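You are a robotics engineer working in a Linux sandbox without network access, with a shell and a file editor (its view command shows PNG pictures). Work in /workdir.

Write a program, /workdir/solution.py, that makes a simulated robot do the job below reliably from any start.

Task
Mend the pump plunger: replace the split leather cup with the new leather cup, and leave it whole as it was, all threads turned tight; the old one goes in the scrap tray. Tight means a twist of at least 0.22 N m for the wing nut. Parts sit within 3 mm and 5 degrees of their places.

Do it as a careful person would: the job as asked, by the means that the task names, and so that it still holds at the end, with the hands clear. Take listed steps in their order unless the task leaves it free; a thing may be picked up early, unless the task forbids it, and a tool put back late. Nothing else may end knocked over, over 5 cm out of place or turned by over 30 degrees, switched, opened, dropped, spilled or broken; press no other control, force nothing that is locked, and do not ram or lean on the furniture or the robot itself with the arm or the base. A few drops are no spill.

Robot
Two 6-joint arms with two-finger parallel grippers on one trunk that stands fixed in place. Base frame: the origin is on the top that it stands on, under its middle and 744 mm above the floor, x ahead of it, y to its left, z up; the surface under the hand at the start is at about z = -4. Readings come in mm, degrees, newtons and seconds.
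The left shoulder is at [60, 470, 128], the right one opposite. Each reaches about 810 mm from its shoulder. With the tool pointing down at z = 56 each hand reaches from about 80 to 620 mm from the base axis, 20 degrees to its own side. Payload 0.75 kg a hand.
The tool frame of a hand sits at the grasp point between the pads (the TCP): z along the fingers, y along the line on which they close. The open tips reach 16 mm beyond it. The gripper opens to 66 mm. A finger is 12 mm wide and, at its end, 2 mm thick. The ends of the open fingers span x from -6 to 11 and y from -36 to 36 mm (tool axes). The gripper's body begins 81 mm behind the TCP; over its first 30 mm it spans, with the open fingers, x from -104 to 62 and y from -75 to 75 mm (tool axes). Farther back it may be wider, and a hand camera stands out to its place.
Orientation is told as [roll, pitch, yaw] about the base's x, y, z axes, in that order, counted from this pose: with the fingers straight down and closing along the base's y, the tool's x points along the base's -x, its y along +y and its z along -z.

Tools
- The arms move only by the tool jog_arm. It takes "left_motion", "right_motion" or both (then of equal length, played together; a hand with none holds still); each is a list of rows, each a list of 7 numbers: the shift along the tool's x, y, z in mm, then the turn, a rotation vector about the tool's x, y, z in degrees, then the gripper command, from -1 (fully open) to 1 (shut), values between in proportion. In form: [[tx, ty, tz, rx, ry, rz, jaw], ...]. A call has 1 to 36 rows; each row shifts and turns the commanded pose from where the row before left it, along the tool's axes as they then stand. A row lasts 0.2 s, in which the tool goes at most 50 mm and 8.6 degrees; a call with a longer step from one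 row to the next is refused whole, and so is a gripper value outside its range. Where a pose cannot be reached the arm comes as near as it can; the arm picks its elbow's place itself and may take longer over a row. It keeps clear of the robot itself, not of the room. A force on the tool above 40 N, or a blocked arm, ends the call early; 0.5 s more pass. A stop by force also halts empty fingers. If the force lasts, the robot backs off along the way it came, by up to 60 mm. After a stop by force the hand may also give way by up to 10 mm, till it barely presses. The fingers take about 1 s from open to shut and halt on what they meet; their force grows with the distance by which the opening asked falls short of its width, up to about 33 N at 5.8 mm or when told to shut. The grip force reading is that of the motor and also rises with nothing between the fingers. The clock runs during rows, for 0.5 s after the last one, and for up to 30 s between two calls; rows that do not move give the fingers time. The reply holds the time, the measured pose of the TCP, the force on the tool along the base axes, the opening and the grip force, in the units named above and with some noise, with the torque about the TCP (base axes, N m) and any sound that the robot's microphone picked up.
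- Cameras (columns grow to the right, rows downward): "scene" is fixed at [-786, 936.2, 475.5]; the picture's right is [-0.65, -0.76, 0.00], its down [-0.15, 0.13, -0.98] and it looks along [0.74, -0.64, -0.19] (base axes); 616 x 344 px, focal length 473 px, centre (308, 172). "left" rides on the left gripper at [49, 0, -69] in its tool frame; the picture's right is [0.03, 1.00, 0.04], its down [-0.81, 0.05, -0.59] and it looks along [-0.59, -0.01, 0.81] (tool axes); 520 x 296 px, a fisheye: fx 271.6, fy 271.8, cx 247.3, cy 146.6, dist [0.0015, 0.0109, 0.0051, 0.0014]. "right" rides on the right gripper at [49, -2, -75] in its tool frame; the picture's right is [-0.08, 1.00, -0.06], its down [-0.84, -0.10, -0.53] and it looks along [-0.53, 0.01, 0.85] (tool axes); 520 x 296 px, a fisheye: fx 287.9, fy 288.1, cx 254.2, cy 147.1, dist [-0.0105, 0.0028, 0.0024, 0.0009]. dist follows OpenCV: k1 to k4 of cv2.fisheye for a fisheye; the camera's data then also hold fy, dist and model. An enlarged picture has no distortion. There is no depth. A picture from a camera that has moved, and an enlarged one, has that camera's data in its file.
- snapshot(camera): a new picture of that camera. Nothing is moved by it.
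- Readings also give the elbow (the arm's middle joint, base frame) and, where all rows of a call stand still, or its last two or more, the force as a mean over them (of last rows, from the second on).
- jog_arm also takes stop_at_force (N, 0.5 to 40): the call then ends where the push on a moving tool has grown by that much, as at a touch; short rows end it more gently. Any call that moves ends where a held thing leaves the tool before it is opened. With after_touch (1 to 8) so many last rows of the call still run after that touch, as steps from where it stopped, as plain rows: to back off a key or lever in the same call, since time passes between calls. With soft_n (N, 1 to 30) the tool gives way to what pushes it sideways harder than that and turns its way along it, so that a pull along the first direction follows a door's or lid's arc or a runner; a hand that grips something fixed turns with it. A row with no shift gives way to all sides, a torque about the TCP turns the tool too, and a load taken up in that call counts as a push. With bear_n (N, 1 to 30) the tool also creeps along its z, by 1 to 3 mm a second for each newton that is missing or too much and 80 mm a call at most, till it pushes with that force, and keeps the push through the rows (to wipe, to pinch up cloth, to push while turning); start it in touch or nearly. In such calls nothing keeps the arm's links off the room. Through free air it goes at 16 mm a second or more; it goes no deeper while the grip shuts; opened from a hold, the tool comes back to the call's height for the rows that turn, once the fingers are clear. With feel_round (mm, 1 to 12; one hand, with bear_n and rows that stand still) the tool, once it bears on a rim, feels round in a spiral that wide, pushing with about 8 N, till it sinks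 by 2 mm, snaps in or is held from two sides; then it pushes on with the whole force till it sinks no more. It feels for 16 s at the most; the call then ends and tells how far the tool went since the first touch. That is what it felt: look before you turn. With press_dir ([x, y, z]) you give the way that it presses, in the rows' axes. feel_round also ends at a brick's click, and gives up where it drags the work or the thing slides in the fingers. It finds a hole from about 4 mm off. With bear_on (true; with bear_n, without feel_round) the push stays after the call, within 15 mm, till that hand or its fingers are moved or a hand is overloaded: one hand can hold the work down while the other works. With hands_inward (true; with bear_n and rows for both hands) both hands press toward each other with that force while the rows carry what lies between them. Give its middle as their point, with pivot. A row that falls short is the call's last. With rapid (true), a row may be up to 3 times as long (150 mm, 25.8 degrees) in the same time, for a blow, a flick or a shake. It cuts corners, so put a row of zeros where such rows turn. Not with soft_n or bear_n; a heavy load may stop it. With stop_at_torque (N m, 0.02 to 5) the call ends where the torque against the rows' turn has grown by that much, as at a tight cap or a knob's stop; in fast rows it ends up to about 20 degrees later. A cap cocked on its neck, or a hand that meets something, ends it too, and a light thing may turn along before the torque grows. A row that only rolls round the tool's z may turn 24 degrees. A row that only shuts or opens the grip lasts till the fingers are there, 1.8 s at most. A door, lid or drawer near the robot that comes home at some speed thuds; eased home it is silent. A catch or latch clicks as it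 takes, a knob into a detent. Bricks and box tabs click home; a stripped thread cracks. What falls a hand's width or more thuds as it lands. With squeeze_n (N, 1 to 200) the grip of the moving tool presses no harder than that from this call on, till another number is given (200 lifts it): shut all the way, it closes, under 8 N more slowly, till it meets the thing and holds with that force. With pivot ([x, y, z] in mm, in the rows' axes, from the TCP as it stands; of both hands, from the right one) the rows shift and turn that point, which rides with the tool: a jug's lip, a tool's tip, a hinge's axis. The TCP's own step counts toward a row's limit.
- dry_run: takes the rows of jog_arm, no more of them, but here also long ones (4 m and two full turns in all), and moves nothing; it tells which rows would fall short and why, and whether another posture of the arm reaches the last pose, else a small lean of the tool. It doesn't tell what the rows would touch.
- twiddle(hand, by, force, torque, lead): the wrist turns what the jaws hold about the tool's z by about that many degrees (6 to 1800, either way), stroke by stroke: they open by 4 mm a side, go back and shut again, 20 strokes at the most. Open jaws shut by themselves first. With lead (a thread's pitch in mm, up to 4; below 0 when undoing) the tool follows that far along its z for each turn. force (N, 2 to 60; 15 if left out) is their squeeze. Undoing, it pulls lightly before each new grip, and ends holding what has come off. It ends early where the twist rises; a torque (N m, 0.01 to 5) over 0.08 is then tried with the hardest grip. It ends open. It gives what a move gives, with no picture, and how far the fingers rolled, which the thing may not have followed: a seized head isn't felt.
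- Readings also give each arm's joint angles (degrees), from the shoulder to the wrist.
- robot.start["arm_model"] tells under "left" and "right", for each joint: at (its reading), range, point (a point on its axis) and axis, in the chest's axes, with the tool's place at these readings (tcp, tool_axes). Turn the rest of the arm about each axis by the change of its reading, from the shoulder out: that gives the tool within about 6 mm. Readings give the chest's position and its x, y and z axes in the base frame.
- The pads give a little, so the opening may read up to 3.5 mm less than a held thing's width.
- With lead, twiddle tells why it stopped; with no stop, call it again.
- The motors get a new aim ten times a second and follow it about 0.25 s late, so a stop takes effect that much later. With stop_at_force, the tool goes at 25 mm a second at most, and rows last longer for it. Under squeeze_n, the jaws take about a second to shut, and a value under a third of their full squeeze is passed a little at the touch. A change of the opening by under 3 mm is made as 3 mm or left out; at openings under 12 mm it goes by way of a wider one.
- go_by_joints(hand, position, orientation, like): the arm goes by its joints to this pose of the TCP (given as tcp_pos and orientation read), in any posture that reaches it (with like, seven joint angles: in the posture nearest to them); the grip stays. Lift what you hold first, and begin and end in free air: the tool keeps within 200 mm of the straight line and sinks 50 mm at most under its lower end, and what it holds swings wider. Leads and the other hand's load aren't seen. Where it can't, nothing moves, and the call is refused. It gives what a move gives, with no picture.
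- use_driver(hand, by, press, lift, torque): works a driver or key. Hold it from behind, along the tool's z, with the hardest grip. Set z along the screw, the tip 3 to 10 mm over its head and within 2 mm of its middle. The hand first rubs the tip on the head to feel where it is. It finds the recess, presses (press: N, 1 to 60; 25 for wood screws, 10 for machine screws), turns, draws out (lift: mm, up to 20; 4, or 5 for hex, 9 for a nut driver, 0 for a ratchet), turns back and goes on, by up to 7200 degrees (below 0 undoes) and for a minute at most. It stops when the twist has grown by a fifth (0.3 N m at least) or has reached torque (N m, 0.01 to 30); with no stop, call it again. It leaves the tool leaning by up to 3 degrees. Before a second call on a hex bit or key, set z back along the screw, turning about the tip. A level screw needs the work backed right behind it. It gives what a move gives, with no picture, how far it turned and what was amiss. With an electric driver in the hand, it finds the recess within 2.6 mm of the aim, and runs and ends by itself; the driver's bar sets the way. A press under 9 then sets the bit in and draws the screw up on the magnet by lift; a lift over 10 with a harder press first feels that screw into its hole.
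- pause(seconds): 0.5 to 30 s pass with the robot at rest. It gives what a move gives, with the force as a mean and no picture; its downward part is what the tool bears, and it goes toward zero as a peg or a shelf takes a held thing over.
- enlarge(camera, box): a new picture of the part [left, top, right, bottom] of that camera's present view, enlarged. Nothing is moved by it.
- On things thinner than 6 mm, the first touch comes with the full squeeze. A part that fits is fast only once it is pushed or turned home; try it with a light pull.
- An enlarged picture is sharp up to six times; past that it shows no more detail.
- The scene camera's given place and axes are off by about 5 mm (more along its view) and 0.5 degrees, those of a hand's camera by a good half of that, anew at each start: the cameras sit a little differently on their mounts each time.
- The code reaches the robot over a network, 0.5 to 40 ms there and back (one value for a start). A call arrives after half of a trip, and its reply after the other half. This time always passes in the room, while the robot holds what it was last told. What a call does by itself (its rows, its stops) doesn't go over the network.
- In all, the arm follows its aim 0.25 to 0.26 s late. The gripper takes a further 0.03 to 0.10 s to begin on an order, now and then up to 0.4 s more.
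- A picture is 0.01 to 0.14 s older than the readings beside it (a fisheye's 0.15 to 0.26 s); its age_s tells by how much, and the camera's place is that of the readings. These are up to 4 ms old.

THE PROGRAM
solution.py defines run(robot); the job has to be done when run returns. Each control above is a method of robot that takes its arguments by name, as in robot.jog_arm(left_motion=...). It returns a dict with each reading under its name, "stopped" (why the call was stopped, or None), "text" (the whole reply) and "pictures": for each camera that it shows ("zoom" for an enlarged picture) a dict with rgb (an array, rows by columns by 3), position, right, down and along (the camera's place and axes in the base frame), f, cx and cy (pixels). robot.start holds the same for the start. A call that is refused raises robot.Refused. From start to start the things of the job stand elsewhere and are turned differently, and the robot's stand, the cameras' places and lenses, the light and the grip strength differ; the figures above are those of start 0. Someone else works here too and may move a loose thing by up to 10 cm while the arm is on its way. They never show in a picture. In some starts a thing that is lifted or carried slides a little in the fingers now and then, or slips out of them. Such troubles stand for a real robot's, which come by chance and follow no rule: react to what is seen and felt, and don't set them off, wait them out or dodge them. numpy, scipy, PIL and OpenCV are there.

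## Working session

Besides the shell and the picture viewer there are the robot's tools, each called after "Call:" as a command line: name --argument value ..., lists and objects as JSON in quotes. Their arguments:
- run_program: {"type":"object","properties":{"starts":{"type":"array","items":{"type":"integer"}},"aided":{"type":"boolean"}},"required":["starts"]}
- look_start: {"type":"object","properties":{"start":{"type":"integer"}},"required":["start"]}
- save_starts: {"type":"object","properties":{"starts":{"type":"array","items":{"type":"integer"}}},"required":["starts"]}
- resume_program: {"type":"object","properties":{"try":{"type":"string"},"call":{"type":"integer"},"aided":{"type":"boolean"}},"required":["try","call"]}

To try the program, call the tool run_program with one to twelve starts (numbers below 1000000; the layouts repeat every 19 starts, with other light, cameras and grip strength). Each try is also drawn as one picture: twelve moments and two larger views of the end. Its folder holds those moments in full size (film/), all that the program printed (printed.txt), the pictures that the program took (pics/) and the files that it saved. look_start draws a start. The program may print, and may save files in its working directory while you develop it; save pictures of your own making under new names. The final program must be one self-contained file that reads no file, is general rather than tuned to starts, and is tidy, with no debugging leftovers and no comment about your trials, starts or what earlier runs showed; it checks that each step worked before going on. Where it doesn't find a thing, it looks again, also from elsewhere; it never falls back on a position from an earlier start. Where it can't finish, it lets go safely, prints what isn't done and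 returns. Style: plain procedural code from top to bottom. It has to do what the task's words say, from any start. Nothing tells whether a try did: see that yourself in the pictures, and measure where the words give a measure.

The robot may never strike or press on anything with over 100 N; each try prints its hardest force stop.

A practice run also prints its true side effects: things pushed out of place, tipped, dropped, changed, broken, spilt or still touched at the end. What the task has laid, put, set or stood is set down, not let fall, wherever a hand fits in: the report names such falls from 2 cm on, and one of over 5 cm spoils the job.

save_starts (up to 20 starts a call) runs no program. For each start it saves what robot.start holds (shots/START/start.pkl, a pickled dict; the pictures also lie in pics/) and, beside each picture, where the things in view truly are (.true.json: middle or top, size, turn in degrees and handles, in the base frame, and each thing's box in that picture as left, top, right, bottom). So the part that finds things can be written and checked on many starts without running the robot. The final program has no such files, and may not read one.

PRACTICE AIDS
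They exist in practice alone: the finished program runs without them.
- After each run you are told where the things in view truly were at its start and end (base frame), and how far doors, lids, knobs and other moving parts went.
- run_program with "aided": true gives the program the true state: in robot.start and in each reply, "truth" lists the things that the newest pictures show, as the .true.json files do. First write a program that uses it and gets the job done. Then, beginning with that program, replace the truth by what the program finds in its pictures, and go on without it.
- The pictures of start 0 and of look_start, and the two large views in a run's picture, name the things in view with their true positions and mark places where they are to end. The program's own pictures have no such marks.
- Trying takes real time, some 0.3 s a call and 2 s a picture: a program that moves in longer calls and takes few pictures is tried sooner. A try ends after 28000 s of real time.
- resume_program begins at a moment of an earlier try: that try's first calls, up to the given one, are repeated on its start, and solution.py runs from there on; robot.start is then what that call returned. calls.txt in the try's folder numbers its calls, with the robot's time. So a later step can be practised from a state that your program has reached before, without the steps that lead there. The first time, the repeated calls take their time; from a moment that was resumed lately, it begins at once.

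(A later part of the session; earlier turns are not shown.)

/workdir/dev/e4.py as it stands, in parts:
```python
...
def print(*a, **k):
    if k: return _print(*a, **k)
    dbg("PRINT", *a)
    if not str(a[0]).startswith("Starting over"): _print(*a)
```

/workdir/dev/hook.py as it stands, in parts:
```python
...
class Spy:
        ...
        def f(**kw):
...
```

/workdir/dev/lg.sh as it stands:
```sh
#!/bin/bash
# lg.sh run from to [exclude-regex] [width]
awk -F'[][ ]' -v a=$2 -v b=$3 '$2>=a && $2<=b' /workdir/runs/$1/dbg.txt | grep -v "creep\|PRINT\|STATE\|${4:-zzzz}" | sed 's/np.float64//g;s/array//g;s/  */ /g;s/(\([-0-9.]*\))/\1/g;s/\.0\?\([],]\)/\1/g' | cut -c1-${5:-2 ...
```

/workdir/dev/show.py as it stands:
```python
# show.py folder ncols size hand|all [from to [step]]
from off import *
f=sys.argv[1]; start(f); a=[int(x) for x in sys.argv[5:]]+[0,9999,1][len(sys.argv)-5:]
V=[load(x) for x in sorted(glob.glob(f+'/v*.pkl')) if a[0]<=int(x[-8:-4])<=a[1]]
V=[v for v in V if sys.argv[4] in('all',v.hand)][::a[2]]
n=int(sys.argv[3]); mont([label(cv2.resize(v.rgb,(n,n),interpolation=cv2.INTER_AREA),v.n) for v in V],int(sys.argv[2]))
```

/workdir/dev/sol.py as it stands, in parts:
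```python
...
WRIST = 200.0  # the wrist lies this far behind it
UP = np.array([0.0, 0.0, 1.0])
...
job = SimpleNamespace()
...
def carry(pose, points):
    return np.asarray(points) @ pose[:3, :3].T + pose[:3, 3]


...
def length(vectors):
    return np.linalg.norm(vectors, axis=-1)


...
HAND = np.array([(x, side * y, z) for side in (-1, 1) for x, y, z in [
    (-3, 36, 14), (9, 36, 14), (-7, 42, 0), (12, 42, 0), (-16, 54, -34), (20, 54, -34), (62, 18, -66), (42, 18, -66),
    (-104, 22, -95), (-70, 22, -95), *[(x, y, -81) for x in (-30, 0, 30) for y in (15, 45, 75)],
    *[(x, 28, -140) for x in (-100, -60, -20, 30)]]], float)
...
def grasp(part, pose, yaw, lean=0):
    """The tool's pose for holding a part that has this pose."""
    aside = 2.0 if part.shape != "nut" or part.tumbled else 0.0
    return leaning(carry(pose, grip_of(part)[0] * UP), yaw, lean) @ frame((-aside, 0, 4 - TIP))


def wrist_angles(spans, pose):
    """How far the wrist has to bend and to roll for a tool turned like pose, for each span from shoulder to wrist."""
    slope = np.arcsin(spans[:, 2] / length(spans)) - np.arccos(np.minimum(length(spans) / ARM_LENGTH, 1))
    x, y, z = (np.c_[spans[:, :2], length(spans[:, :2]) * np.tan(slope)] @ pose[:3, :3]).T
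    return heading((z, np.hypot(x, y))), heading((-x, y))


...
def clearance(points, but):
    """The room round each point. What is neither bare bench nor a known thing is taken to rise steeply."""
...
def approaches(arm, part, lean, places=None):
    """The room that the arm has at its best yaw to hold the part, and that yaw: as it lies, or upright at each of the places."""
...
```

View /workdir/pics/m7.png

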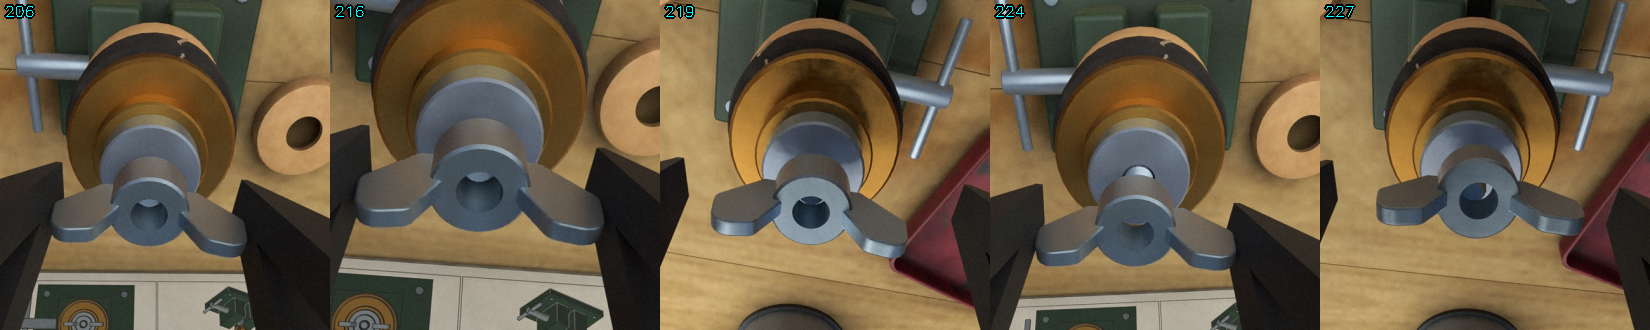

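```bash
cd /workdir && dev/lg.sh 043_start129 931 1130 "changed" 250; awk -F'[][ ]' '$2>=1026 && $2<=1032' runs/043_start129/dbg.txt | grep creep | sed 's/  */ /g' | cut -c1-100;  grep "measured\|tray" runs/043_start129/dbg.txt | head -2;  python3 dev/show.py runs/043_start129 5 330 all 1003 1032
```

```text
[931 1060] INJECT wing nut z 210 off 4
[932 1060] ODD ['heard: thud']
[933 1062] MISHAP wing nut rod injected
[1022 1166] look_for wing nut [(([ 141, -154, 5]), 0, 0.72), (([ 14, -112, -1]), 123, 0.08), (([389, 419, 2]), 131, 0.14), (([ 94, -69, 160]), 54, 0.23)]
[1022 1166] pick_up wing nut right [ 141.2 -154.1 -2.75] [-13.88] 86.24701098311348 0
[1027 1202] seen [ 140.92 -153.81 -1.7 ] 0.76
[1032 1206] MISHAP wing nut rod the fingers do not get down to the wing nut
[1114 1303] look_for wing nut [(([ 141, -154, 5]), 0, 0.62), (([ 4, -108, 2]), 88, 0.1), (([285, 392, 16]), 154, 0.18), (([381, 436, 20]), 118, 0.2)]
[1114 1303] pick_up wing nut right [ 141.12 -153.83 -3.27] [-13.99] 86.12321850187516 0
[1120 1341] seen [ 141.08 -154.05 -2.01] 0.76
[1125 1345] MISHAP wing nut rod the fingers do not get down to the wing nut
[1028 1203] creep [ -0.37 -0.52 -27.05 0.06 0. -0.34] 4.6 [0.9, -0.6, 4.9]
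[1029 1204] creep [ -0.35 -0.58 -23.86 0.06 -0. -0.15] 3.2 [1.7, 1.8, 5.1]
[1030 1204] creep [ 0.2 0.2 -20.35 -0.14 0.12 0.44] 3.5 [2.6, 1.2, 6.7]
[1031 1205] creep [ -0.08 -0.93 -16.65 -0.24 0.13 0.54] 3.7 [1.6, 1.5, 6.8]
[1032 1206] creep [ -0.28 -2.22 -15.52 -0.82 0.29 0.54] 1.1 [3.8, 3.2, 11.1]
[50 65] tray [195.   135.    -4.27] [196.39 134.29  -4.27] 100 0.84
[103 159] measured 0.53 1.0111365956880456 [109.8  -72.99  -3.81] -2.882384522474481
```

View /workdir/pics/m7.png

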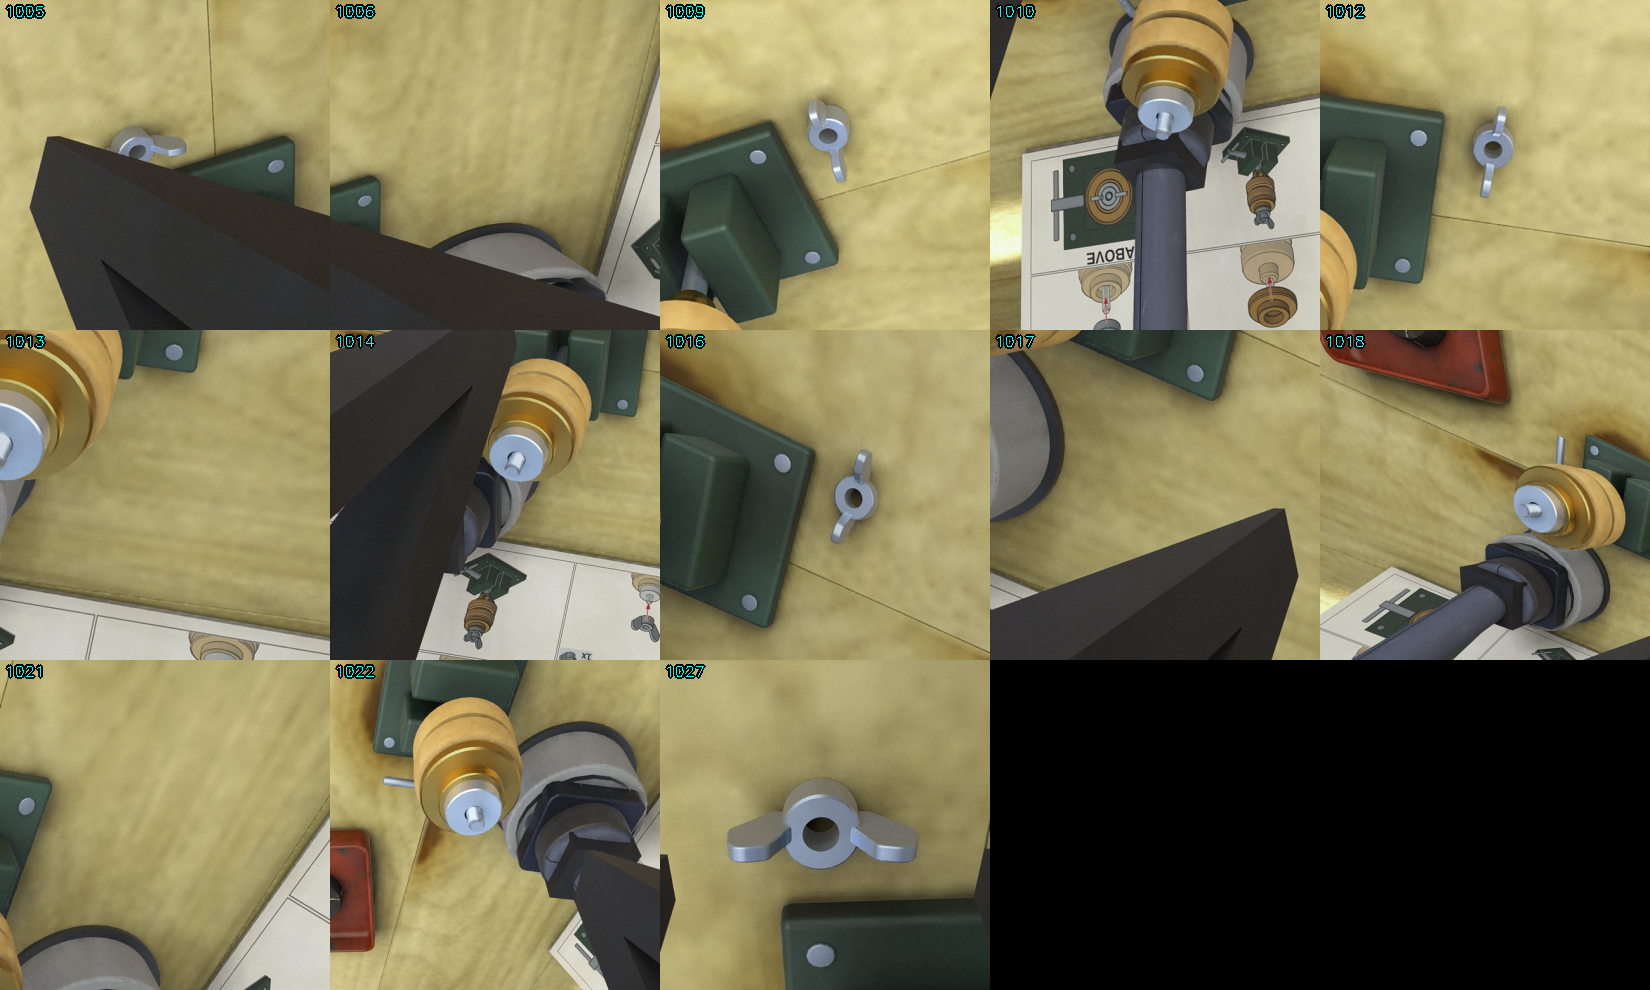

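```bash
cd /workdir && n=$(grep "INJECT spacer" runs/043_start133/dbg.txt | tail -1 | awk -F'[][ ]' '{print $2}'); dev/lg.sh 043_start133 $n $((n+200)) "changed\|ODD" 230; m=$(grep "passed its limit" runs/043_start133/dbg.txt | head -1 | awk -F'[][ ]' '{print $2}'); awk -v m=$m '$1>=m-3 && $1<=m' runs/043_start133/moves.txt | sed 's/  */ /g' | cut -c1-170; python3 dev/show.py runs/043_start133 6 270 all $((m-20)) $m
```

```text
[202 302] turned -179.3 True 42.2 [0, 0.03, -0.02]
[203 302] nut [-0.1 -0.04 -0.66] [0.46 0.85 7.4 ] 57.3 0.67 in tool [ 2.48 0.01 24.02]
[210 307] tilted [-0.15 3.87 0.35] 0.47 0.7
[210 307] pull 7.4 [-0.32 -0.75 8.15]
[211 307] tilted [-0.35 -0.23 3.25] 0.68 0.68
[211 307] hold wing nut [ 0.97 0.3 22.93] 0.68 was [ 2.12 0. 23.34] tilt 4 gap 42.2 42.0
[215 310] tilted [-0.55 -0.23 -0.13] 0.7 0.71
[215 310] hold wing nut [ 1.85 0.33 23.28] 0.7 was [ 0.97 0.3 22.93] tilt 4 gap 42.2 42.0
[215 310] lower wing nut right [ 116. -298. -4.08] 75 -3.7195713314014722
[222 322] tilted [-0.7 0.24 -0.54] 0.75 0.75
[222 322] hold wing nut [ 1.98 0.35 23.4 ] 0.75 was [ 1.85 0.33 23.28] tilt 0 gap 42.2 42.0
[234 331] laid [ 117. -297.66 -2.94] [0.06 0.25 0.28] 0.71
[241 342] on rod? collar [-0.19 0.55 -1.44] 0.78
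[254 352] take_off collar
[256 353] tilted [-0.07 -0.09 -0. ] 0.75 0.75
[256 353] hold collar [ 1.46 0.17 17.92] 0.75 was [ 2.07 0. 17.04] tilt 0 gap 26.5 26.7
[267 361] tilted [-0.31 -0.77 -0. ] 0.75 0.76
[267 361] hold collar [ 1.49 0.03 18.22] 0.75 was [ 1.46 0.17 17.92] tilt 0 gap 26.5 26.7
[267 361] lower collar right [ 284. -158. -4.08] 30 -0.19908006000191394
[274 371] tilted [-0.34 -0.7 0. ] 0.72 0.73
[274 371] hold collar [ 1.82 0.23 18.26] 0.72 was [ 1.49 0.03 18.22] tilt 0 gap 25.8 26.7
[290 384] laid [ 284.08 -157.33 -4.75] [-0.08 0.23 -0.13] 0.81
[298 395] on rod? follower [ 0.01 0.06 -0.49] 0.72
[314 408] take_off follower
[316 409] tilted [ 0.18 -0.71 0. ] 0.66 0.67
[316 409] hold follower [ 1.56 -0.14 24.8 ] 0.66 was [ 2. 0. 23.66] tilt 0 gap 33.0 32.8
[330 418] tilted [ 0.33 -0.84 0. ] 0.68 0.69
[330 418] hold follower [ 1.77 0.03 24.58] 0.68 was [ 1.56 -0.14 24.8 ] tilt 0 gap 33.0 32.8
[331 418] clings? 0.22
[331 418] lower follower right [ 46. -214. -4.08] 45 -0.013236552294103742
[333 423] INJECT follower z 209 off 249
[334 423] ODD ['heard: thud']
[335 426] MISHAP follower bench injected
[382 489] changed [(48, -224, 0.27), (-24, -480, 0.15), (560, 27, 0.13), (-3, 4, 0.11), (-42, 478, 0.1), (560, 128, 0.08)]
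[421 529] look_for follower [(([ 46, -223, 4]), 1, 0.76), (([ -9, -482, 20]), 78, 0.25), (([565, 17, -1]), 49, 0.18), (([-17, 12, 10]), 125, 0.32)]
[426 552] on rod? upper cup [ 0.01 0.57 -2.14] 0.79
[427 552] shade upper cup 187.5 220.5
[429 552] on rod? upper cup [ 0.01 0.57 -2.14] 0.79
[448 567] take_off upper cup
[450 568] tilted [-0.11 0.5 0. ] 0.71 0.72
[450 568] hold upper cup [ 1.2 -0.19 19.44] 0.71 was [ 1.84 0. 18.17] tilt 0 gap 54.7 55.4
[468 584] tilted [-0.01 0.28 0. ] 0.7 0.7
[468 584] hold upper cup [ 1.03 -0.08 19.45] 0.7 was [ 1.2 -0.19 19.44] tilt 0 gap 55.1 55.4
[468 584] lower upper cup right [ 214. -298. -4.08] 45 -0.1093628264718849
[474 593] tilted [-0.01 0.41 -0. ] 0.71 0.71
[474 593] hold upper cup [ 0.96 0.17 19.15] 0.71 was [ 1.03 -0.08 19.45] tilt 0 gap 55.1 55.4
[488 604] laid [ 215.33 -298.97 -5.3 ] [-0.12 -0.09 -0.38] 0.79
[496 615] on rod? spacer [-0.14 -0.5 1.24] 0.76
[517 632] take_off spacer
[519 633] tilted [-0.05 -0.64 0. ] 0.68 0.69
[519 633] hold spacer [ 2.67 0.09 20.67] 0.68 was [ 2.28 0. 21. ] tilt 0 gap 45.9 45.5
[538 646] tilted [-0.19 -0.87 -0. ] 0.71 0.74
[538 646] hold spacer [ 2.43 0.13 20.39] 0.71 was [ 2.67 0.09 20.67] tilt 0 gap 45.9 45.5
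[539 646] clings? 0.18
[539 646] lower spacer right [ 298. -242. -4.08] 60 0.0917978435957047
[541 648] ODD ['heard: thud', 'stopped in row 8 (right hand): the held thing left the tool; the commanded pose is now the measured one']
[541 651] MISHAP spacer bench stopped in row 8 (right hand): the held thing left the tool; the commanded pose is now the measured one
[586 711] changed [(243, -140, 0.29), (-21, -480, 0.12), (70, -237, 0.11), (-42, 478, 0.1), (560, 36, 0.1), (208, 6, 0.09)]
[624 755] look_for spacer [(([ 245, -137, 3]), 1, 0.72), (([ -14, -480, -1]), 83, 0.4), (([ 56, -226, 11]), 9, 0.38)]
[630 769] on rod? lower cup [-0.13 0.45 -2.02] 0.64
[653 786] take_off lower cup
[655 788] tilted [0.21 0.16 0. ] 0.64 0.65
[655 788] hold lower cup [ 1.12 0.17 21.14] 0.64 was [ 1.7 0. 19.71] tilt 0 gap 54.7 55.4
[677 806] tilted [-0.36 0.34 0. ] 0.77 0.77
[677 806] hold lower cup [ 1.57 0.11 20.4 ] 0.77 was [ 1.12 0.17 21.14] tilt 0 gap 55.4 55.4
[677 806] scrap ways [('left', 30), ('left', 40), ('right', 0), ('right', 15), ('right', 30), ('right', 40)]
[677 806] lower lower cup right [ 158.31 -165.16 -0.08] 75 -0.009875889975949244
[678 811] INJECT lower cup z 209 off 1
[679 811] ODD ['heard: thud']
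[680 814] MISHAP lower cup tray injected
[726 876] changed [(206, -3, 0.12), (-20, -480, 0.1), (69, -237, 0.09), (560, 30, 0.08), (208, -87, 0.07), (-4, -3, 0.06)]
[769 914] look_for lower cup [(([209, -11, 2]), 110, 0.24), (([ -17, -490, 27]), 91, 0.35), (([ 55, -224, 30]), 140, 0.46), (([552, 41, 13]), 73, 0.18), (([208, -32, 125]), 40, 0.62)]
[789 966] tray [ 165. -156. -4.08] [ 160.75 -159.29 -4.08] 110 0.56
[789 966] pick_up lower cup right [207.53 -26.57 118.43] [24.34] 92.0101659382609 0
[794 973] tilted [-0.32 -0.36 -0. ] 0.7 0.7
[794 973] seen [207.17 -26.45 117.08] 0.7
[805 984] tilted [-0.51 1.5 -0. ] 0.69 0.7
[805 984] hold lower cup [-4.1 -0.2 13.69] 0.69 was [-4.25 0. 15.47] tilt 40 gap 55.4 55.4
[820 994] tilted [0.38 3.3 0. ] 0.86 0.88
[820 994] hold lower cup [-4.45 0.03 13.84] 0.86 was [-4.1 -0.2 13.69] tilt 41 gap 55.4 55.4
[820 994] lower lower cup right [ 298. -242. -4.08] 300 -40.71864265041293
[827 1006] tilted [1.15 0.09 0. ] 0.87 0.87
[827 1006] hold lower cup [-4.39 0.27 13.75] 0.87 was [-4.45 0.03 13.84] tilt 1 gap 55.4 55.4
[839 1016] laid [ 299.55 -241.35 -3.52] [-0.29 0.16 -0.96] 0.75
[839 1016] scrap ways [('left', 30), ('left', 40), ('right', 0), ('right', 15), ('right', 30), ('right', 40)]
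[839 1016] pick_up lower cup right [ 299.55 -241.35 -3.52] [26.61] 60 0
[849 1033] seen [ 299.19 -241.37 -5.14] 0.72
[861 1045] tilted [-0.33 -0.33 0. ] 0.61 0.62
[861 1045] hold lower cup [ 0.14 -0.41 19.63] 0.61 was [ 0.93 0. 18.73] tilt 0 gap 53.4 55.4
[862 1047] INJECT lower cup z 23 off 226
[864 1051] MISHAP lower cup tray injected
[910 1112] changed [(304, -243, 0.31), (-20, -480, 0.11), (560, 28, 0.11), (69, -237, 0.09), (-38, 478, 0.09), (206, -8, 0.08)]
[946 1148] look_for lower cup [(([ 302, -240, 4]), 1, 0.72), (([ -6, -474, 29]), 102, 0.35), (([557, 21, 13]), 128, 0.18), (([ 54, -225, 14]), 11, 0.34)]
[968 1193] tray [ 165. -156. -4.08] [ 159.77 -159.4 -4.08] 109 0.51
[968 1193] scrap ways [('left', 30), ('left', 40), ('right', 0), ('right', 15), ('right', 30), ('right', 40)]
[968 1193] pick_up lower cup right [ 301.69 -239.98 -4.36] [24.72] 60 0
[975 1208] seen [ 301.73 -239.86 -5.16] 0.72
[988 1220] tilted [-1.02 0.01 -0. ] 0.64 0.65
[988 1220] hold lower cup [ 0.53 0.03 19.41] 0.64 was [ 1.25 0. 19.01] tilt 0 gap 54.1 55.4
[990 1222] tilted [-0.61 -0.29 0. ] 0.76 0.76
[990 1222] hold lower cup [ 0.82 0.07 19.23] 0.76 was [ 0.53 0.03 19.41] tilt 0 gap 54.1 55.4
[990 1222] lower lower cup right [ 159.77 -159.4 -0.08] 75 0.013605999282277341
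[999 1235] tilted [-0.04 -0.72 -0. ] 0.73 0.74
[999 1235] hold lower cup [ 0.97 0.07 20.08] 0.73 was [ 0.82 0.07 19.23] tilt 0 gap 53.7 55.4
[1011 1245] laid [ 159.94 -160.55 -1.57] [-0.47 -0.48 0.04] 0.71
[1034 1278] tray [ 174. -159. -4.08] [ 162.56 -163.36 -4.08] 109 0.55
[1037 1289] pick_up new cup left [120. 130.07 -4.08] [45.35] 285 0
[1043 1298] seen [119.48 128.98 -5.15] 0.87
[1055 1309] tilted [-0.29 -1.46 0. ] 0.74 0.75
[1055 1309] hold new cup [ 1.25 0.18 18.43] 0.74 was [ 1.72 0. 18.06] tilt 0 gap 53.7 55.4
[1057 1311] tilted [ 0.39 -0.41 -0. ] 0.68 0.68
[1057 1311] hold new cup [ 1.7 0.33 18.51] 0.68 was [ 1.25 0.18 18.43] tilt 0 gap 53.7 55.4
[1057 1311] lower new cup left [130. 94. -4.08] 285 -0.045244855425263145
[1063 1321] tilted [ 0.8 -0.46 -0. ] 0.63 0.64
[1063 1321] hold new cup [ 1.5 0.13 19.03] 0.63 was [ 1.7 0.33 18.51] tilt 0 gap 52.4 55.4
[1076 1332] laid [130.56 93.83 -5.06] [0.15 0.32 0.52] 0.85
[1080 1342] pick_up new cup right [130.56 93.83 -5.06] [30.57] 75 0
[1087 1354] seen [131.08 95.17 -5.14] 0.82
[1098 1364] tilted [ 0.3 -2.67 -0. ] 0.71 0.72
[1098 1364] hold new cup [ 2.41 0.32 21.19] 0.71 was [ 2.76 0. 20.33] tilt 0 gap 53.4 55.4
[1100 1367] tilted [-0.04 0.28 -0. ] 0.67 0.67
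[1100 1367] hold new cup [ 2.35 -0.15 20.87] 0.67 was [ 2.41 0.32 21.19] tilt 0 gap 53.4 55.4
[1107 1376] tilted [ 0.08 -0.69 0. ] 0.63 0.64
[1107 1376] hold new cup [ 2.99 0.18 20.66] 0.63 was [ 2.35 -0.15 20.87] tilt 0 gap 53.4 55.4
[1151 1407] tilted [0.18 0.81 0. ] 0.66 0.69
[1151 1407] hold new cup [ 3.23 0.09 19.78] 0.66 was [ 2.99 0.18 20.66] tilt 0 gap 55.4 55.4
[1151 1407] put_on new cup [ 0.45 -0.02 -1.14]
[1160 1414] seated [ 0.18 -0. -1.09] 0.67
[1160 1414] pick_up spacer right [ 244.62 -136.92 -4.75] [1.35] 180 40
[1182 1439] seen [ 244.86 -137.34 -3.55] 0.81
[1194 1448] tilted [ 0.15 -0.17 -0. ] 0.76 0.76
[1194 1448] hold spacer [ 6.87 -0.09 19.32] 0.76 was [ 7.29 0. 18.61] tilt 0 gap 45.2 45.5
[1196 1450] tilted [ 0.27 -0.18 -0. ] 0.81 0.82
[1196 1450] hold spacer [ 6.91 0.14 19.58] 0.81 was [ 6.87 -0.09 19.32] tilt 1 gap 45.2 45.5
[1196 1450] lower spacer right [ 298. -242. -4.08] 120 39.82820840252958
[1197 1450] ODD ['stopped in row 5 (right hand): the held thing left the tool; the commanded pose is now the measured one']
[1197 1452] MISHAP spacer rod stopped in row 5 (right hand): the held thing left the tool; the commanded pose is now the measured one
[1245 1518] changed [(244, -130, 0.28), (123, 132, 0.25), (207, -3, 0.15), (560, 30, 0.12), (-21, -480, 0.12), (69, -240, 0.11)]
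[1287 1555] look_for spacer [(([ 242, -128, 4]), 1, 0.72), (([123, 145, 21]), 73, 0.08), (([212, 1, 35]), 61, 0.22), (([547, 39, 40]), 90, 0.33)]
[1287 1555] pick_up spacer right [ 242.48 -128.04 -4.49] [-5.52] 120 0
[1296 1580] ODD ['stopped in row 3 (right hand): the force on the tool passed its limit at 40 N (the readings are from after the stop); the commanded pose is now the measured one']
[1296 1580] MISHAP spacer rod stopped in row 3 (right hand): the force on the tool passed its limit at 40 N (the readings are from after the stop); the commanded pose is now the measured one
[1343 1644] changed [(244, -130, 0.28), (124, 130, 0.24), (207, -2, 0.15), (-42, 478, 0.11), (-20, -480, 0.11), (69, -238, 0.11)]
[1383 1684] look_for spacer [(([ 242, -128, 4]), 1, 0.77), (([110, 120, 22]), 101, 0.13), (([206, -3, 26]), 63, 0.31), (([-30, 480, 37]), 91, 0.25)]
[1383 1684] pick_up spacer right [ 242.31 -128.07 -4.47] [-5.5] 120 0
[1394 1712] ODD ['stopped in row 2 (right hand): the force on the tool passed its limit at 51 N (the readings are from after the stop); the commanded pose is now the measured one']
[1394 1713] MISHAP spacer rod stopped in row 2 (right hand): the force on the tool passed its limit at 51 N (the readings are from after the stop); the commanded pose is now the measured one
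[1444 1780] changed [(244, -130, 0.28), (124, 130, 0.24), (207, -3, 0.14), (-20, -480, 0.12), (-42, 478, 0.12), (69, -238, 0.1)]
[1488 1824] look_for spacer [(([ 242, -128, 3]), 1, 0.72), (([114, 140, 32]), 101, 0.09), (([207, -2, 27]), 65, 0.29), (([ -13, -480, -1]), 85, 0.39)]
[1488 1824] pick_up spacer right [ 242.48 -127.93 -4.57] [-5.6] 120 0
[1498 1850] ODD ['stopped in row 3 (right hand): the force on the tool passed its limit at 40 N (the readings are from after the stop); the commanded pose is now the measured one']
[1498 1851] MISHAP spacer rod stopped in row 3 (right hand): the force on the tool passed its limit at 40 N (the readings are from after the stop); the commanded pose is now the measured one
[1546 1916] changed [(244, -130, 0.28), (124, 130, 0.24), (207, -3, 0.14), (-21, -480, 0.13), (69, -240, 0.11), (560, 33, 0.09)]
[1587 1957] look_for spacer [(([ 242, -128, 4]), 0, 0.67), (([129, 135, 29]), 68, 0.1), (([206, -6, 23]), 70, 0.2), (([ -26, -498, 24]), 93, 0.31)]
[1587 1957] pick_up spacer right [ 242.35 -128.19 -4.26] [-5.29] 120 0
[1597 1986] ODD ['stopped in row 2 (right hand): the force on the tool passed its limit at 46 N (the readings are from after the stop); the commanded pose is now the measured one']
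[1597 1987] MISHAP spacer rod stopped in row 2 (right hand): the force on the tool passed its limit at 46 N (the readings are from after the stop); the commanded pose is now the measured one
[1646 2053] changed [(244, -130, 0.28), (124, 130, 0.24), (-26, -480, 0.13), (207, -2, 0.13), (69, -238, 0.11), (-39, 478, 0.1)]
[1684 2090] look_for spacer [(([ 242, -128, 3]), 1, 0.75), (([110, 124, 0]), 83, 0.09), (([ -18, -475, 15]), 83, 0.32), (([200, -3, 24]), 64, 0.26)]
[1684 2090] pick_up spacer right [ 242.33 -127.92 -4.95] [-5.98] 120 0
[1693 2121] ODD ['stopped in row 2 (right hand): the force on the tool passed its limit at 45 N (the readings are from after the stop); the commanded pose is now the measured one']
[1693 2122] MISHAP spacer rod stopped in row 2 (right hand): the force on the tool passed its limit at 45 N (the readings are from after the stop); the commanded pose is now the measured one
[1741 2186] changed [(244, -130, 0.28), (123, 132, 0.24), (-21, -480, 0.14), (206, -2, 0.13), (69, -238, 0.1), (-38, 478, 0.07)]
[1783 2228] look_for spacer [(([ 242, -128, 4]), 1, 0.76), (([108, 122, 13]), 79, 0.12), (([ -12, -477, 35]), 90, 0.28), (([205, -18, 39]), 66, 0.22)]
[1783 2228] pick_up spacer right [ 242.08 -128.13 -4.3 ] [-5.33] 120 0
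[1792 2257] ODD ['stopped in row 2 (right hand): the force on the tool passed its limit at 50 N (the readings are from after the stop); the commanded pose is now the measured one']
[1792 2258] MISHAP spacer rod stopped in row 2 (right hand): the force on the tool passed its limit at 50 N (the readings are from after the stop); the commanded pose is now the measured one
[1841 2324] changed [(244, -130, 0.28), (124, 130, 0.24), (207, -2, 0.14), (-22, -480, 0.12), (69, -240, 0.11), (-39, 478, 0.08)]
[1883 2366] look_for spacer [(([ 242, -128, 3]), 1, 0.72), (([116, 140, 33]), 98, 0.08), (([206, -4, 23]), 65, 0.28), (([ -19, -471, 10]), 66, 0.26)]
[1883 2366] pick_up spacer right [ 242.45 -127.89 -4.99] [-6.02] 120 0
[1893 2397] ODD ['stopped in row 3 (right hand): the force on the tool passed its limit at 42 N (the readings are from after the stop); the commanded pose is now the measured one']
[1893 2398] MISHAP spacer rod stopped in row 3 (right hand): the force on the tool passed its limit at 42 N (the readings are from after the stop); the commanded pose is now the measured one
[1940 2462] changed [(244, -130, 0.28), (123, 130, 0.25), (207, -3, 0.13), (-20, -480, 0.12), (560, 28, 0.11), (69, -238, 0.11)]
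[1982 2504] look_for spacer [(([ 242, -128, 4]), 0, 0.68), (([130, 136, 9]), 53, 0.09), (([214, -1, 29]), 69, 0.15), (([ -21, -495, 35]), 87, 0.36)]
[1982 2504] pick_up spacer right [ 242.37 -128.21 -4.32] [-5.36] 120 0
[1991 2532] ODD ['stopped in row 3 (right hand): the force on the tool passed its limit at 51 N (the readings are from after the stop); the commanded pose is now the measured one']
[1991 2533] MISHAP spacer rod stopped in row 3 (right hand): the force on the tool passed its limit at 51 N (the readings are from after the stop); the commanded pose is now the measured one
[2038 2597] changed [(244, -130, 0.28), (123, 132, 0.25), (207, -3, 0.13), (-20, -480, 0.12), (70, -237, 0.11), (-45, 478, 0.08)]
[2077 2635] look_for spacer [(([ 242, -128, 3]), 1, 0.75), (([108, 124, 3]), 99, 0.09), (([204, 2, 36]), 64, 0.25), (([ -20, -474, 4]), 97, 0.28)]
[2077 2635] pick_up spacer right [ 242.39 -127.65 -4.56] [-5.6] 120 0
[2086 2664] ODD ['stopped in row 3 (right hand): the force on the tool passed its limit at 40 N (the readings are from after the stop); the commanded pose is now the measured one']
[2086 2666] MISHAP spacer rod stopped in row 3 (right hand): the force on the tool passed its limit at 40 N (the readings are from after the stop); the commanded pose is now the measured one
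[2135 2732] changed [(244, -130, 0.28), (124, 130, 0.24), (207, -3, 0.14), (-42, 478, 0.12), (69, -240, 0.11), (560, 28, 0.1)]
[2174 2771] look_for spacer [(([ 242, -128, 4]), 1, 0.76), (([109, 120, 23]), 101, 0.13), (([206, -2, 26]), 63, 0.29), (([-30, 480, 29]), 90, 0.26)]
[2174 2771] pick_up spacer right [ 242.09 -127.96 -4.49] [-5.52] 120 0
[2185 2800] ODD ['stopped in row 2 (right hand): the force on the tool passed its limit at 40 N (the readings are from after the stop); the commanded pose is now the measured one']
[2185 2801] MISHAP spacer rod stopped in row 2 (right hand): the force on the tool passed its limit at 40 N (the readings are from after the stop); the commanded pose is now the measured one
[2234 2867] changed [(244, -130, 0.28), (123, 132, 0.25), (-21, -480, 0.14), (206, -3, 0.14), (-40, 478, 0.12), (-2, 2, 0.12)]
[2276 2910] look_for spacer [(([ 242, -128, 3]), 1, 0.72), (([122, 127, -0]), 76, 0.09), (([ -24, -464, 15]), 97, 0.25), (([207, -2, 27]), 64, 0.29)]
[2276 2910] pick_up spacer right [ 242.47 -127.78 -4.76] [-5.79] 120 0
[2285 2938] ODD ['stopped in row 3 (right hand): the force on the tool passed its limit at 41 N (the readings are from after the stop); the commanded pose is now the measured one']
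[2285 2939] MISHAP spacer rod stopped in row 3 (right hand): the force on the tool passed its limit at 41 N (the readings are from after the stop); the commanded pose is now the measured one
[2291 2950] END
1293 1577.3 r 3 [-2.8 -0.5 12.5 -0.2 -0. -0. ] -0.86 -> [248.1, -131.5, 57.1] [-1.2, 2.7, 124.6] F [0.3, -4.6, 15.2] Tz 0.37 gap 61.9 0.0
1294 1578.4 r 3 [ 2. 4.1 8.7 -1.6 1.1 0.5] -0.86 -> [246.6, -132.0, 57.2] [-0.8, 2.6, 124.2] F [-3.9, -14.4, 20.1] Tz 0.46 gap 61.9 0.0
1295 1579.6 r 3 [ 2. 2. 8.8 -1. 1. 0.1] -0.86 -> [246.6, -132.1, 57.3] [-0.8, 2.7, 124.1] F [-4.7, -17.7, 28.9] Tz 0.57 gap 61.9 0.1
1296 1580.5 r 3 [ 2. 1.9 9. -1. 1. 0. ] -0.86 -> [247.0, -131.4, 56.8] [-1.0, 2.5, 124.4] F [1.4, 2.1, 1.1] Tz 0.08 gap 61.9 0.0 stopped in row 3 (right hand): the force awk: warning: escape sequence `\|' treated as plain `|'
```

View /workdir/pics/m7.png

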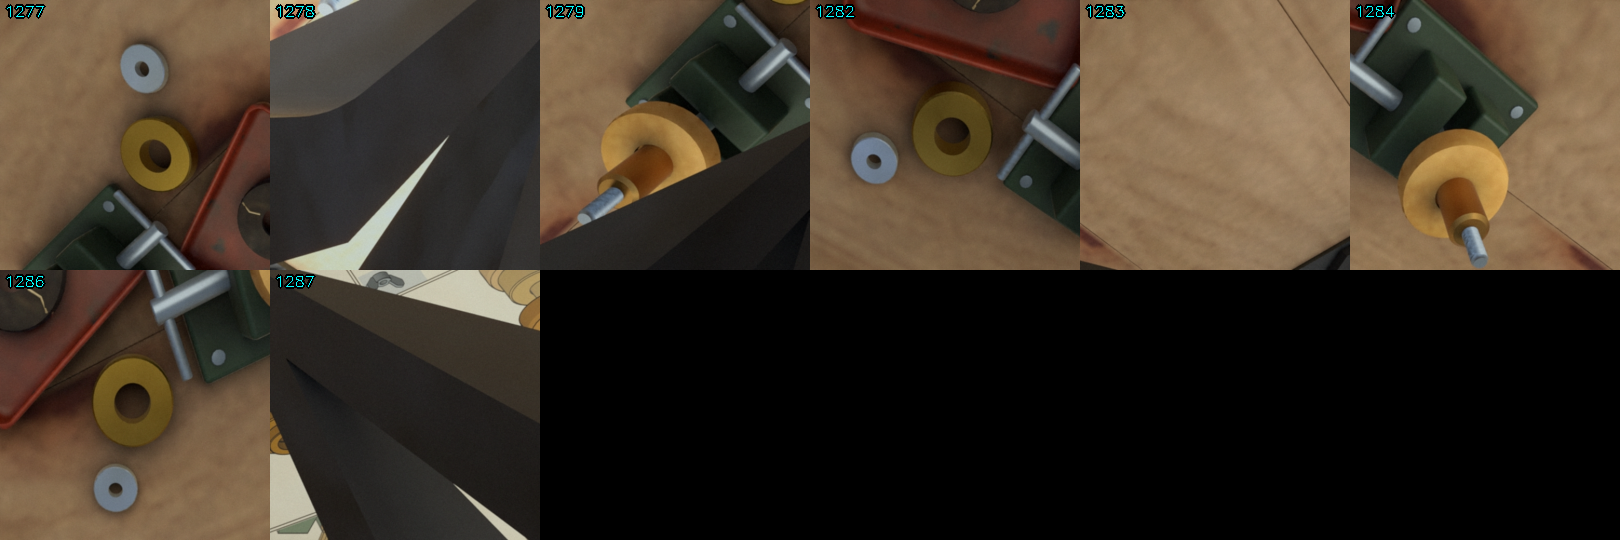

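```bash
cd /workdir && dev/lg.sh 043_start132 857 1193 "changed\|ODD\|tilted" 150 | tail -22;  python3 dev/show.py runs/043_start132 6 270 all 948 1000
```

```text
[858 1028] MISHAP new cup rod injected
[940 1123] look_for new cup [(([273, 229, 17]), 157, 0.58), (([131, 155, 9]), 165, 0.27), (([123, 60, 37]), 96, 0.18)]
[942 1139] pick_up new cup left [274.77 226.6 24.6 ] [5.04] 307.5115610411171 -20
[947 1146] seen [275.58 226.59 25.14] 0.45
[959 1157] hold new cup [1.31 0.49 1.57] 0.42 was [1.79 0. 0.38] tilt 157 gap 58.2 59.8
[961 1160] hold new cup [1.59 0.1 1.37] 0.35 was [1.31 0.49 1.57] tilt 156 gap 58.2 59.8
[961 1160] MISHAP new cup rod the new cup does not sit in the fingers as it should
[962 1162] lower new cup left [312. 178. -0.9] 45 -177.1530821876468
[967 1170] hold new cup [2.23 0.25 1.09] 0.4 was [1.31 0.49 1.57] tilt 137 gap 58.2 59.8
[981 1181] laid [310.32 173.93 30.56] [-0.85 -2.45 1.42] 0.23
[981 1181] MISHAP new cup rod the new cup does not stand where it was set down
[1064 1280] look_for new cup [(([299, 166, 7]), 179, 0.53), (([133, 155, 4]), 177, 0.27), (([124, 59, 37]), 93, 0.22)]
[1066 1300] pick_up new cup left [299.39 165.61 15.24] [24.69] 45 -40
[1072 1309] seen [299.4 167.07 14.98] 0.56
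[1084 1320] hold new cup [7.05 0.2 5.82] 0.52 was [7.98 0. 4.29] tilt 179 gap 57.9 59.8
[1086 1322] hold new cup [6.2 0.14 4.8 ] 0.53 was [7.05 0.2 5.82] tilt 176 gap 57.9 59.8
[1086 1322] lower new cup left [312. 178. -0.9] 225 143.9441112989822
[1093 1334] hold new cup [6.44 0.39 4.61] 0.45 was [6.2 0.14 4.8 ] tilt 94 gap 57.9 59.8
[1108 1348] pushed [-13.7, 4.4, 4] 0.537735744031748
[1193 1448] look_for new cup [(([334, 199, 6]), 22, 0.39), (([130, 140, 30]), 91, 0.28), (([147, 54, 5]), 96, 0.18)]
[1193 1448] MISHAP new cup rod the new cup is nowhere to be seen
```

View /workdir/pics/m7.png

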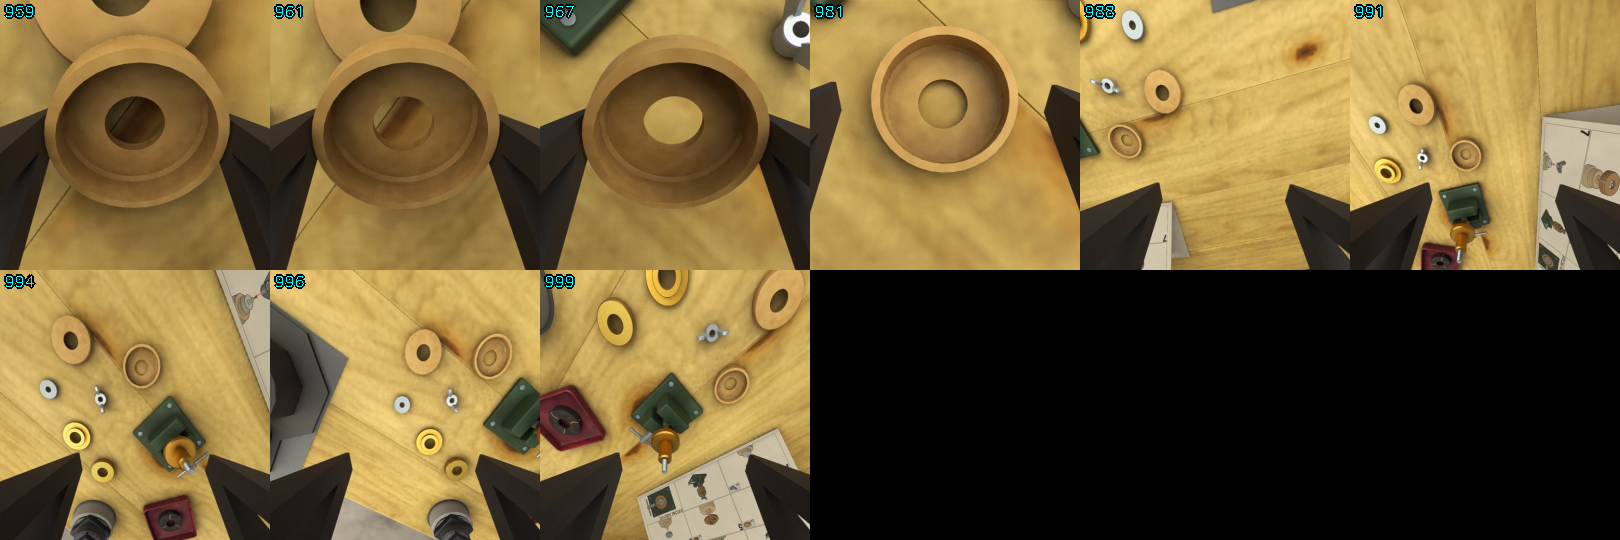

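```bash
cd /workdir && dev/lg.sh 043_start132 1109 1300 "ODD\|tilted\|MISHAP" 150 | tail -4; dev/lg.sh 043_start137 627 1060 "ODD\|tilted\|MISHAP" 150 | tail -6; grep "\] cup \|\] tray \|measured" runs/043_start1{24,25,26,27,28,29,30,31,32,33,34,37}/dbg.txt | awk -F'[][ ]' '$2<130' | awk '{printf "%s ", ($3=="measured")?$4"\n":$NF}'
```

```text
[1154 1410] changed [(320, 186, 0.17), (-150, -406, 0.1), (138, 135, 0.08), (138, 48, 0.07), (560, -105, 0.07), (282, 0, 0.06)]
[1193 1448] look_for new cup [(([334, 199, 6]), 22, 0.39), (([130, 140, 30]), 91, 0.28), (([147, 54, 5]), 96, 0.18)]
[1237 1522] changed [(318, 184, 0.17), (140, 136, 0.08), (284, 0, 0.08), (138, 48, 0.07), (-140, -405, 0.07), (560, -106, 0.06)]
[1277 1555] look_for new cup [(([333, 197, 8]), 27, 0.29), (([134, 156, 6]), 172, 0.25), (([284, -14, 35]), 66, 0.17), (([146, 59, 7]), 95, 0.19)]
[921 1117] changed [(414, 3, 0.1), (261, 264, 0.07), (129, 168, 0.07), (327, 40, 0.05), (320, 4, 0.05), (266, 219, 0.05)]
[963 1156] look_for new cup [(([432, 5, 41]), 146, 0.3), (([279, 270, 37]), 68, 0.17), (([142, 166, 22]), 84, 0.39), (([314, 44, 5]), 62, 0.24)]
[1007 1229] changed [(408, 3, 0.13), (-98, -344, 0.08), (261, 264, 0.07), (129, 166, 0.07), (327, 32, 0.05), (213, -243, 0.05)]
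[1050 1273] look_for new cup [(([422, 4, 14]), 54, 0.11), (([-110, -352, -1]), 108, 0.49), (([272, 273, 4]), 75, 0.12), (([140, 161, 26]), 88, 0.35)]
[1050 1273] pick_up new cup right [-110.36 -359.25 1.08] [-76.22] 90.17685824266685 0
[1057 1298] seen [-108.27 -353.32 3.06] 0.07
0.83 0.83 0.49
 0.8 0.82 0.52
 0.8 0.79 0.5
 0.81 0.83 0.56
 0.79 0.82 0.52
 0.84 0.6 0.53
 0.78 0.78 0.5
 0.74 0.75 0.46
 0.81 0.78 0.51
 0.63 0.87 0.5
 0.79 0.83 0.42
 0.82 0.81 0.56
 
```

```bash
cd /workdir && cat > dev/t50.py <<'E'
import sys,glob,pickle; sys.path.insert(0,'/workdir/dev')
import numpy as np, sol
from sol import *
def load(run,n=-1):
    fs=sorted(glob.glob('/workdir/runs/%s/state_mishap*.pkl'%run),key=lambda f:int(f.split('mishap')[1][:-4]))
    vars(job).update(pickle.load(open(fs[n],'rb'))[0])
if __name__=='__main__':
  for run,name in (('043_start129','wing nut'),('043_start133','spacer')):
    load(run); part=[p for p in job.parts if p.name==name][0]
    print(run,part.pose[:3,3].round(),job.foot.round())
    for arm in job.arms:
        print(arm.name,[(lean,round(float(r[0])),round(float(y[0]))) for lean in (-40,-20,0,15,30,40) for r,y in [approaches(arm,part,lean)]])
    arm=job.arms[1]
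    for lean in (-40,-20,0,15,30,40):
      for yaw in ((86,266) if name=='wing nut' else (180,)):
        pose=grasp(part,part.pose,yaw,lean); c=clearance(carry(pose,HAND),part); sp=(carry(pose,-WRIST*UP)-arm.points[1])[None]
        print('  ',lean,yaw,'fing',c[HAND[:,2]>-30].min().round(),'body',c[HAND[:,2]<-30].min().round(),'bend,twist',np.round(wrist_angles(sp,pose)).ravel(),length(sp).round())
E
python3 dev/t50.py
```

```text
043_start129 [ 141. -154.   -2.] [110. -73.  -4.]
left [(-40, -27, 86), (-20, -1000, 86), (0, -1000, 266), (15, -16, 266), (30, -24, 266), (40, -34, 266)]
right [(-40, -1000, 86), (-20, -19, 86), (0, -14, 86), (15, -15, 86), (30, -1000, 86), (40, -1000, 86)]
   -40 86 fing -2.0 body -27.0 bend,twist [95. -6.] [463.]
   -40 266 fing 2.0 body 26.0 bend,twist [13. 43.] [198.]
   -20 86 fing 0.0 body -19.0 bend,twist [73. -7.] [405.]
   -20 266 fing 2.0 body 10.0 bend,twist [ 24. 157.] [267.]
   0 86 fing 4.0 body -14.0 bend,twist [ 50. -10.] [339.]
   0 266 fing -1.0 body -7.0 bend,twist [ 50. 170.] [339.]
   15 86 fing 7.0 body -15.0 bend,twist [ 31. -17.] [285.]
   15 266 fing -4.0 body -16.0 bend,twist [ 67. 172.] [390.]
   30 86 fing 7.0 body 14.0 bend,twist [ 12. -52.] [232.]
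   30 266 fing -6.0 body -24.0 bend,twist [ 84. 174.] [435.]
   40 86 fing 7.0 body 29.0 bend,twist [  13. -137.] [198.]
   40 266 fing -6.0 body -34.0 bend,twist [ 95. 174.] [463.]
043_start133 [ 242. -128.   -5.] [208. -32.  -4.]
left [(-40, -20, 90), (-20, -8, 135), (0, -1000, 285), (15, -9, 285), (30, -18, 315), (40, -28, 255)]
right [(-40, -2, 330), (-20, -3, 330), (0, -6, 120), (15, -4, 150), (30, -3, 150), (40, -3, 150)]
   -40 180 fing -11.0 body -26.0 bend,twist [ 51. -57.] [347.]
   -20 180 fing -10.0 body -19.0 bend,twist [ 46. -89.] [367.]
   0 180 fing -9.0 body -10.0 bend,twist [  54. -118.] [397.]
   15 180 fing -7.0 body -7.0 bend,twist [  65. -131.] [423.]
   30 180 fing -5.0 body -7.0 bend,twist [  77. -139.] [451.]
   40 180 fing -4.0 body -3.0 bend,twist [  86. -143.] [468.]/workdir/dev/t50.py:6: DeprecationWarning: Pickle, copy, and deepcopy support will be removed from itertools in Python 3.14.
  vars(job).update(pickle.load(open(fs[n],'rb'))[0])
```

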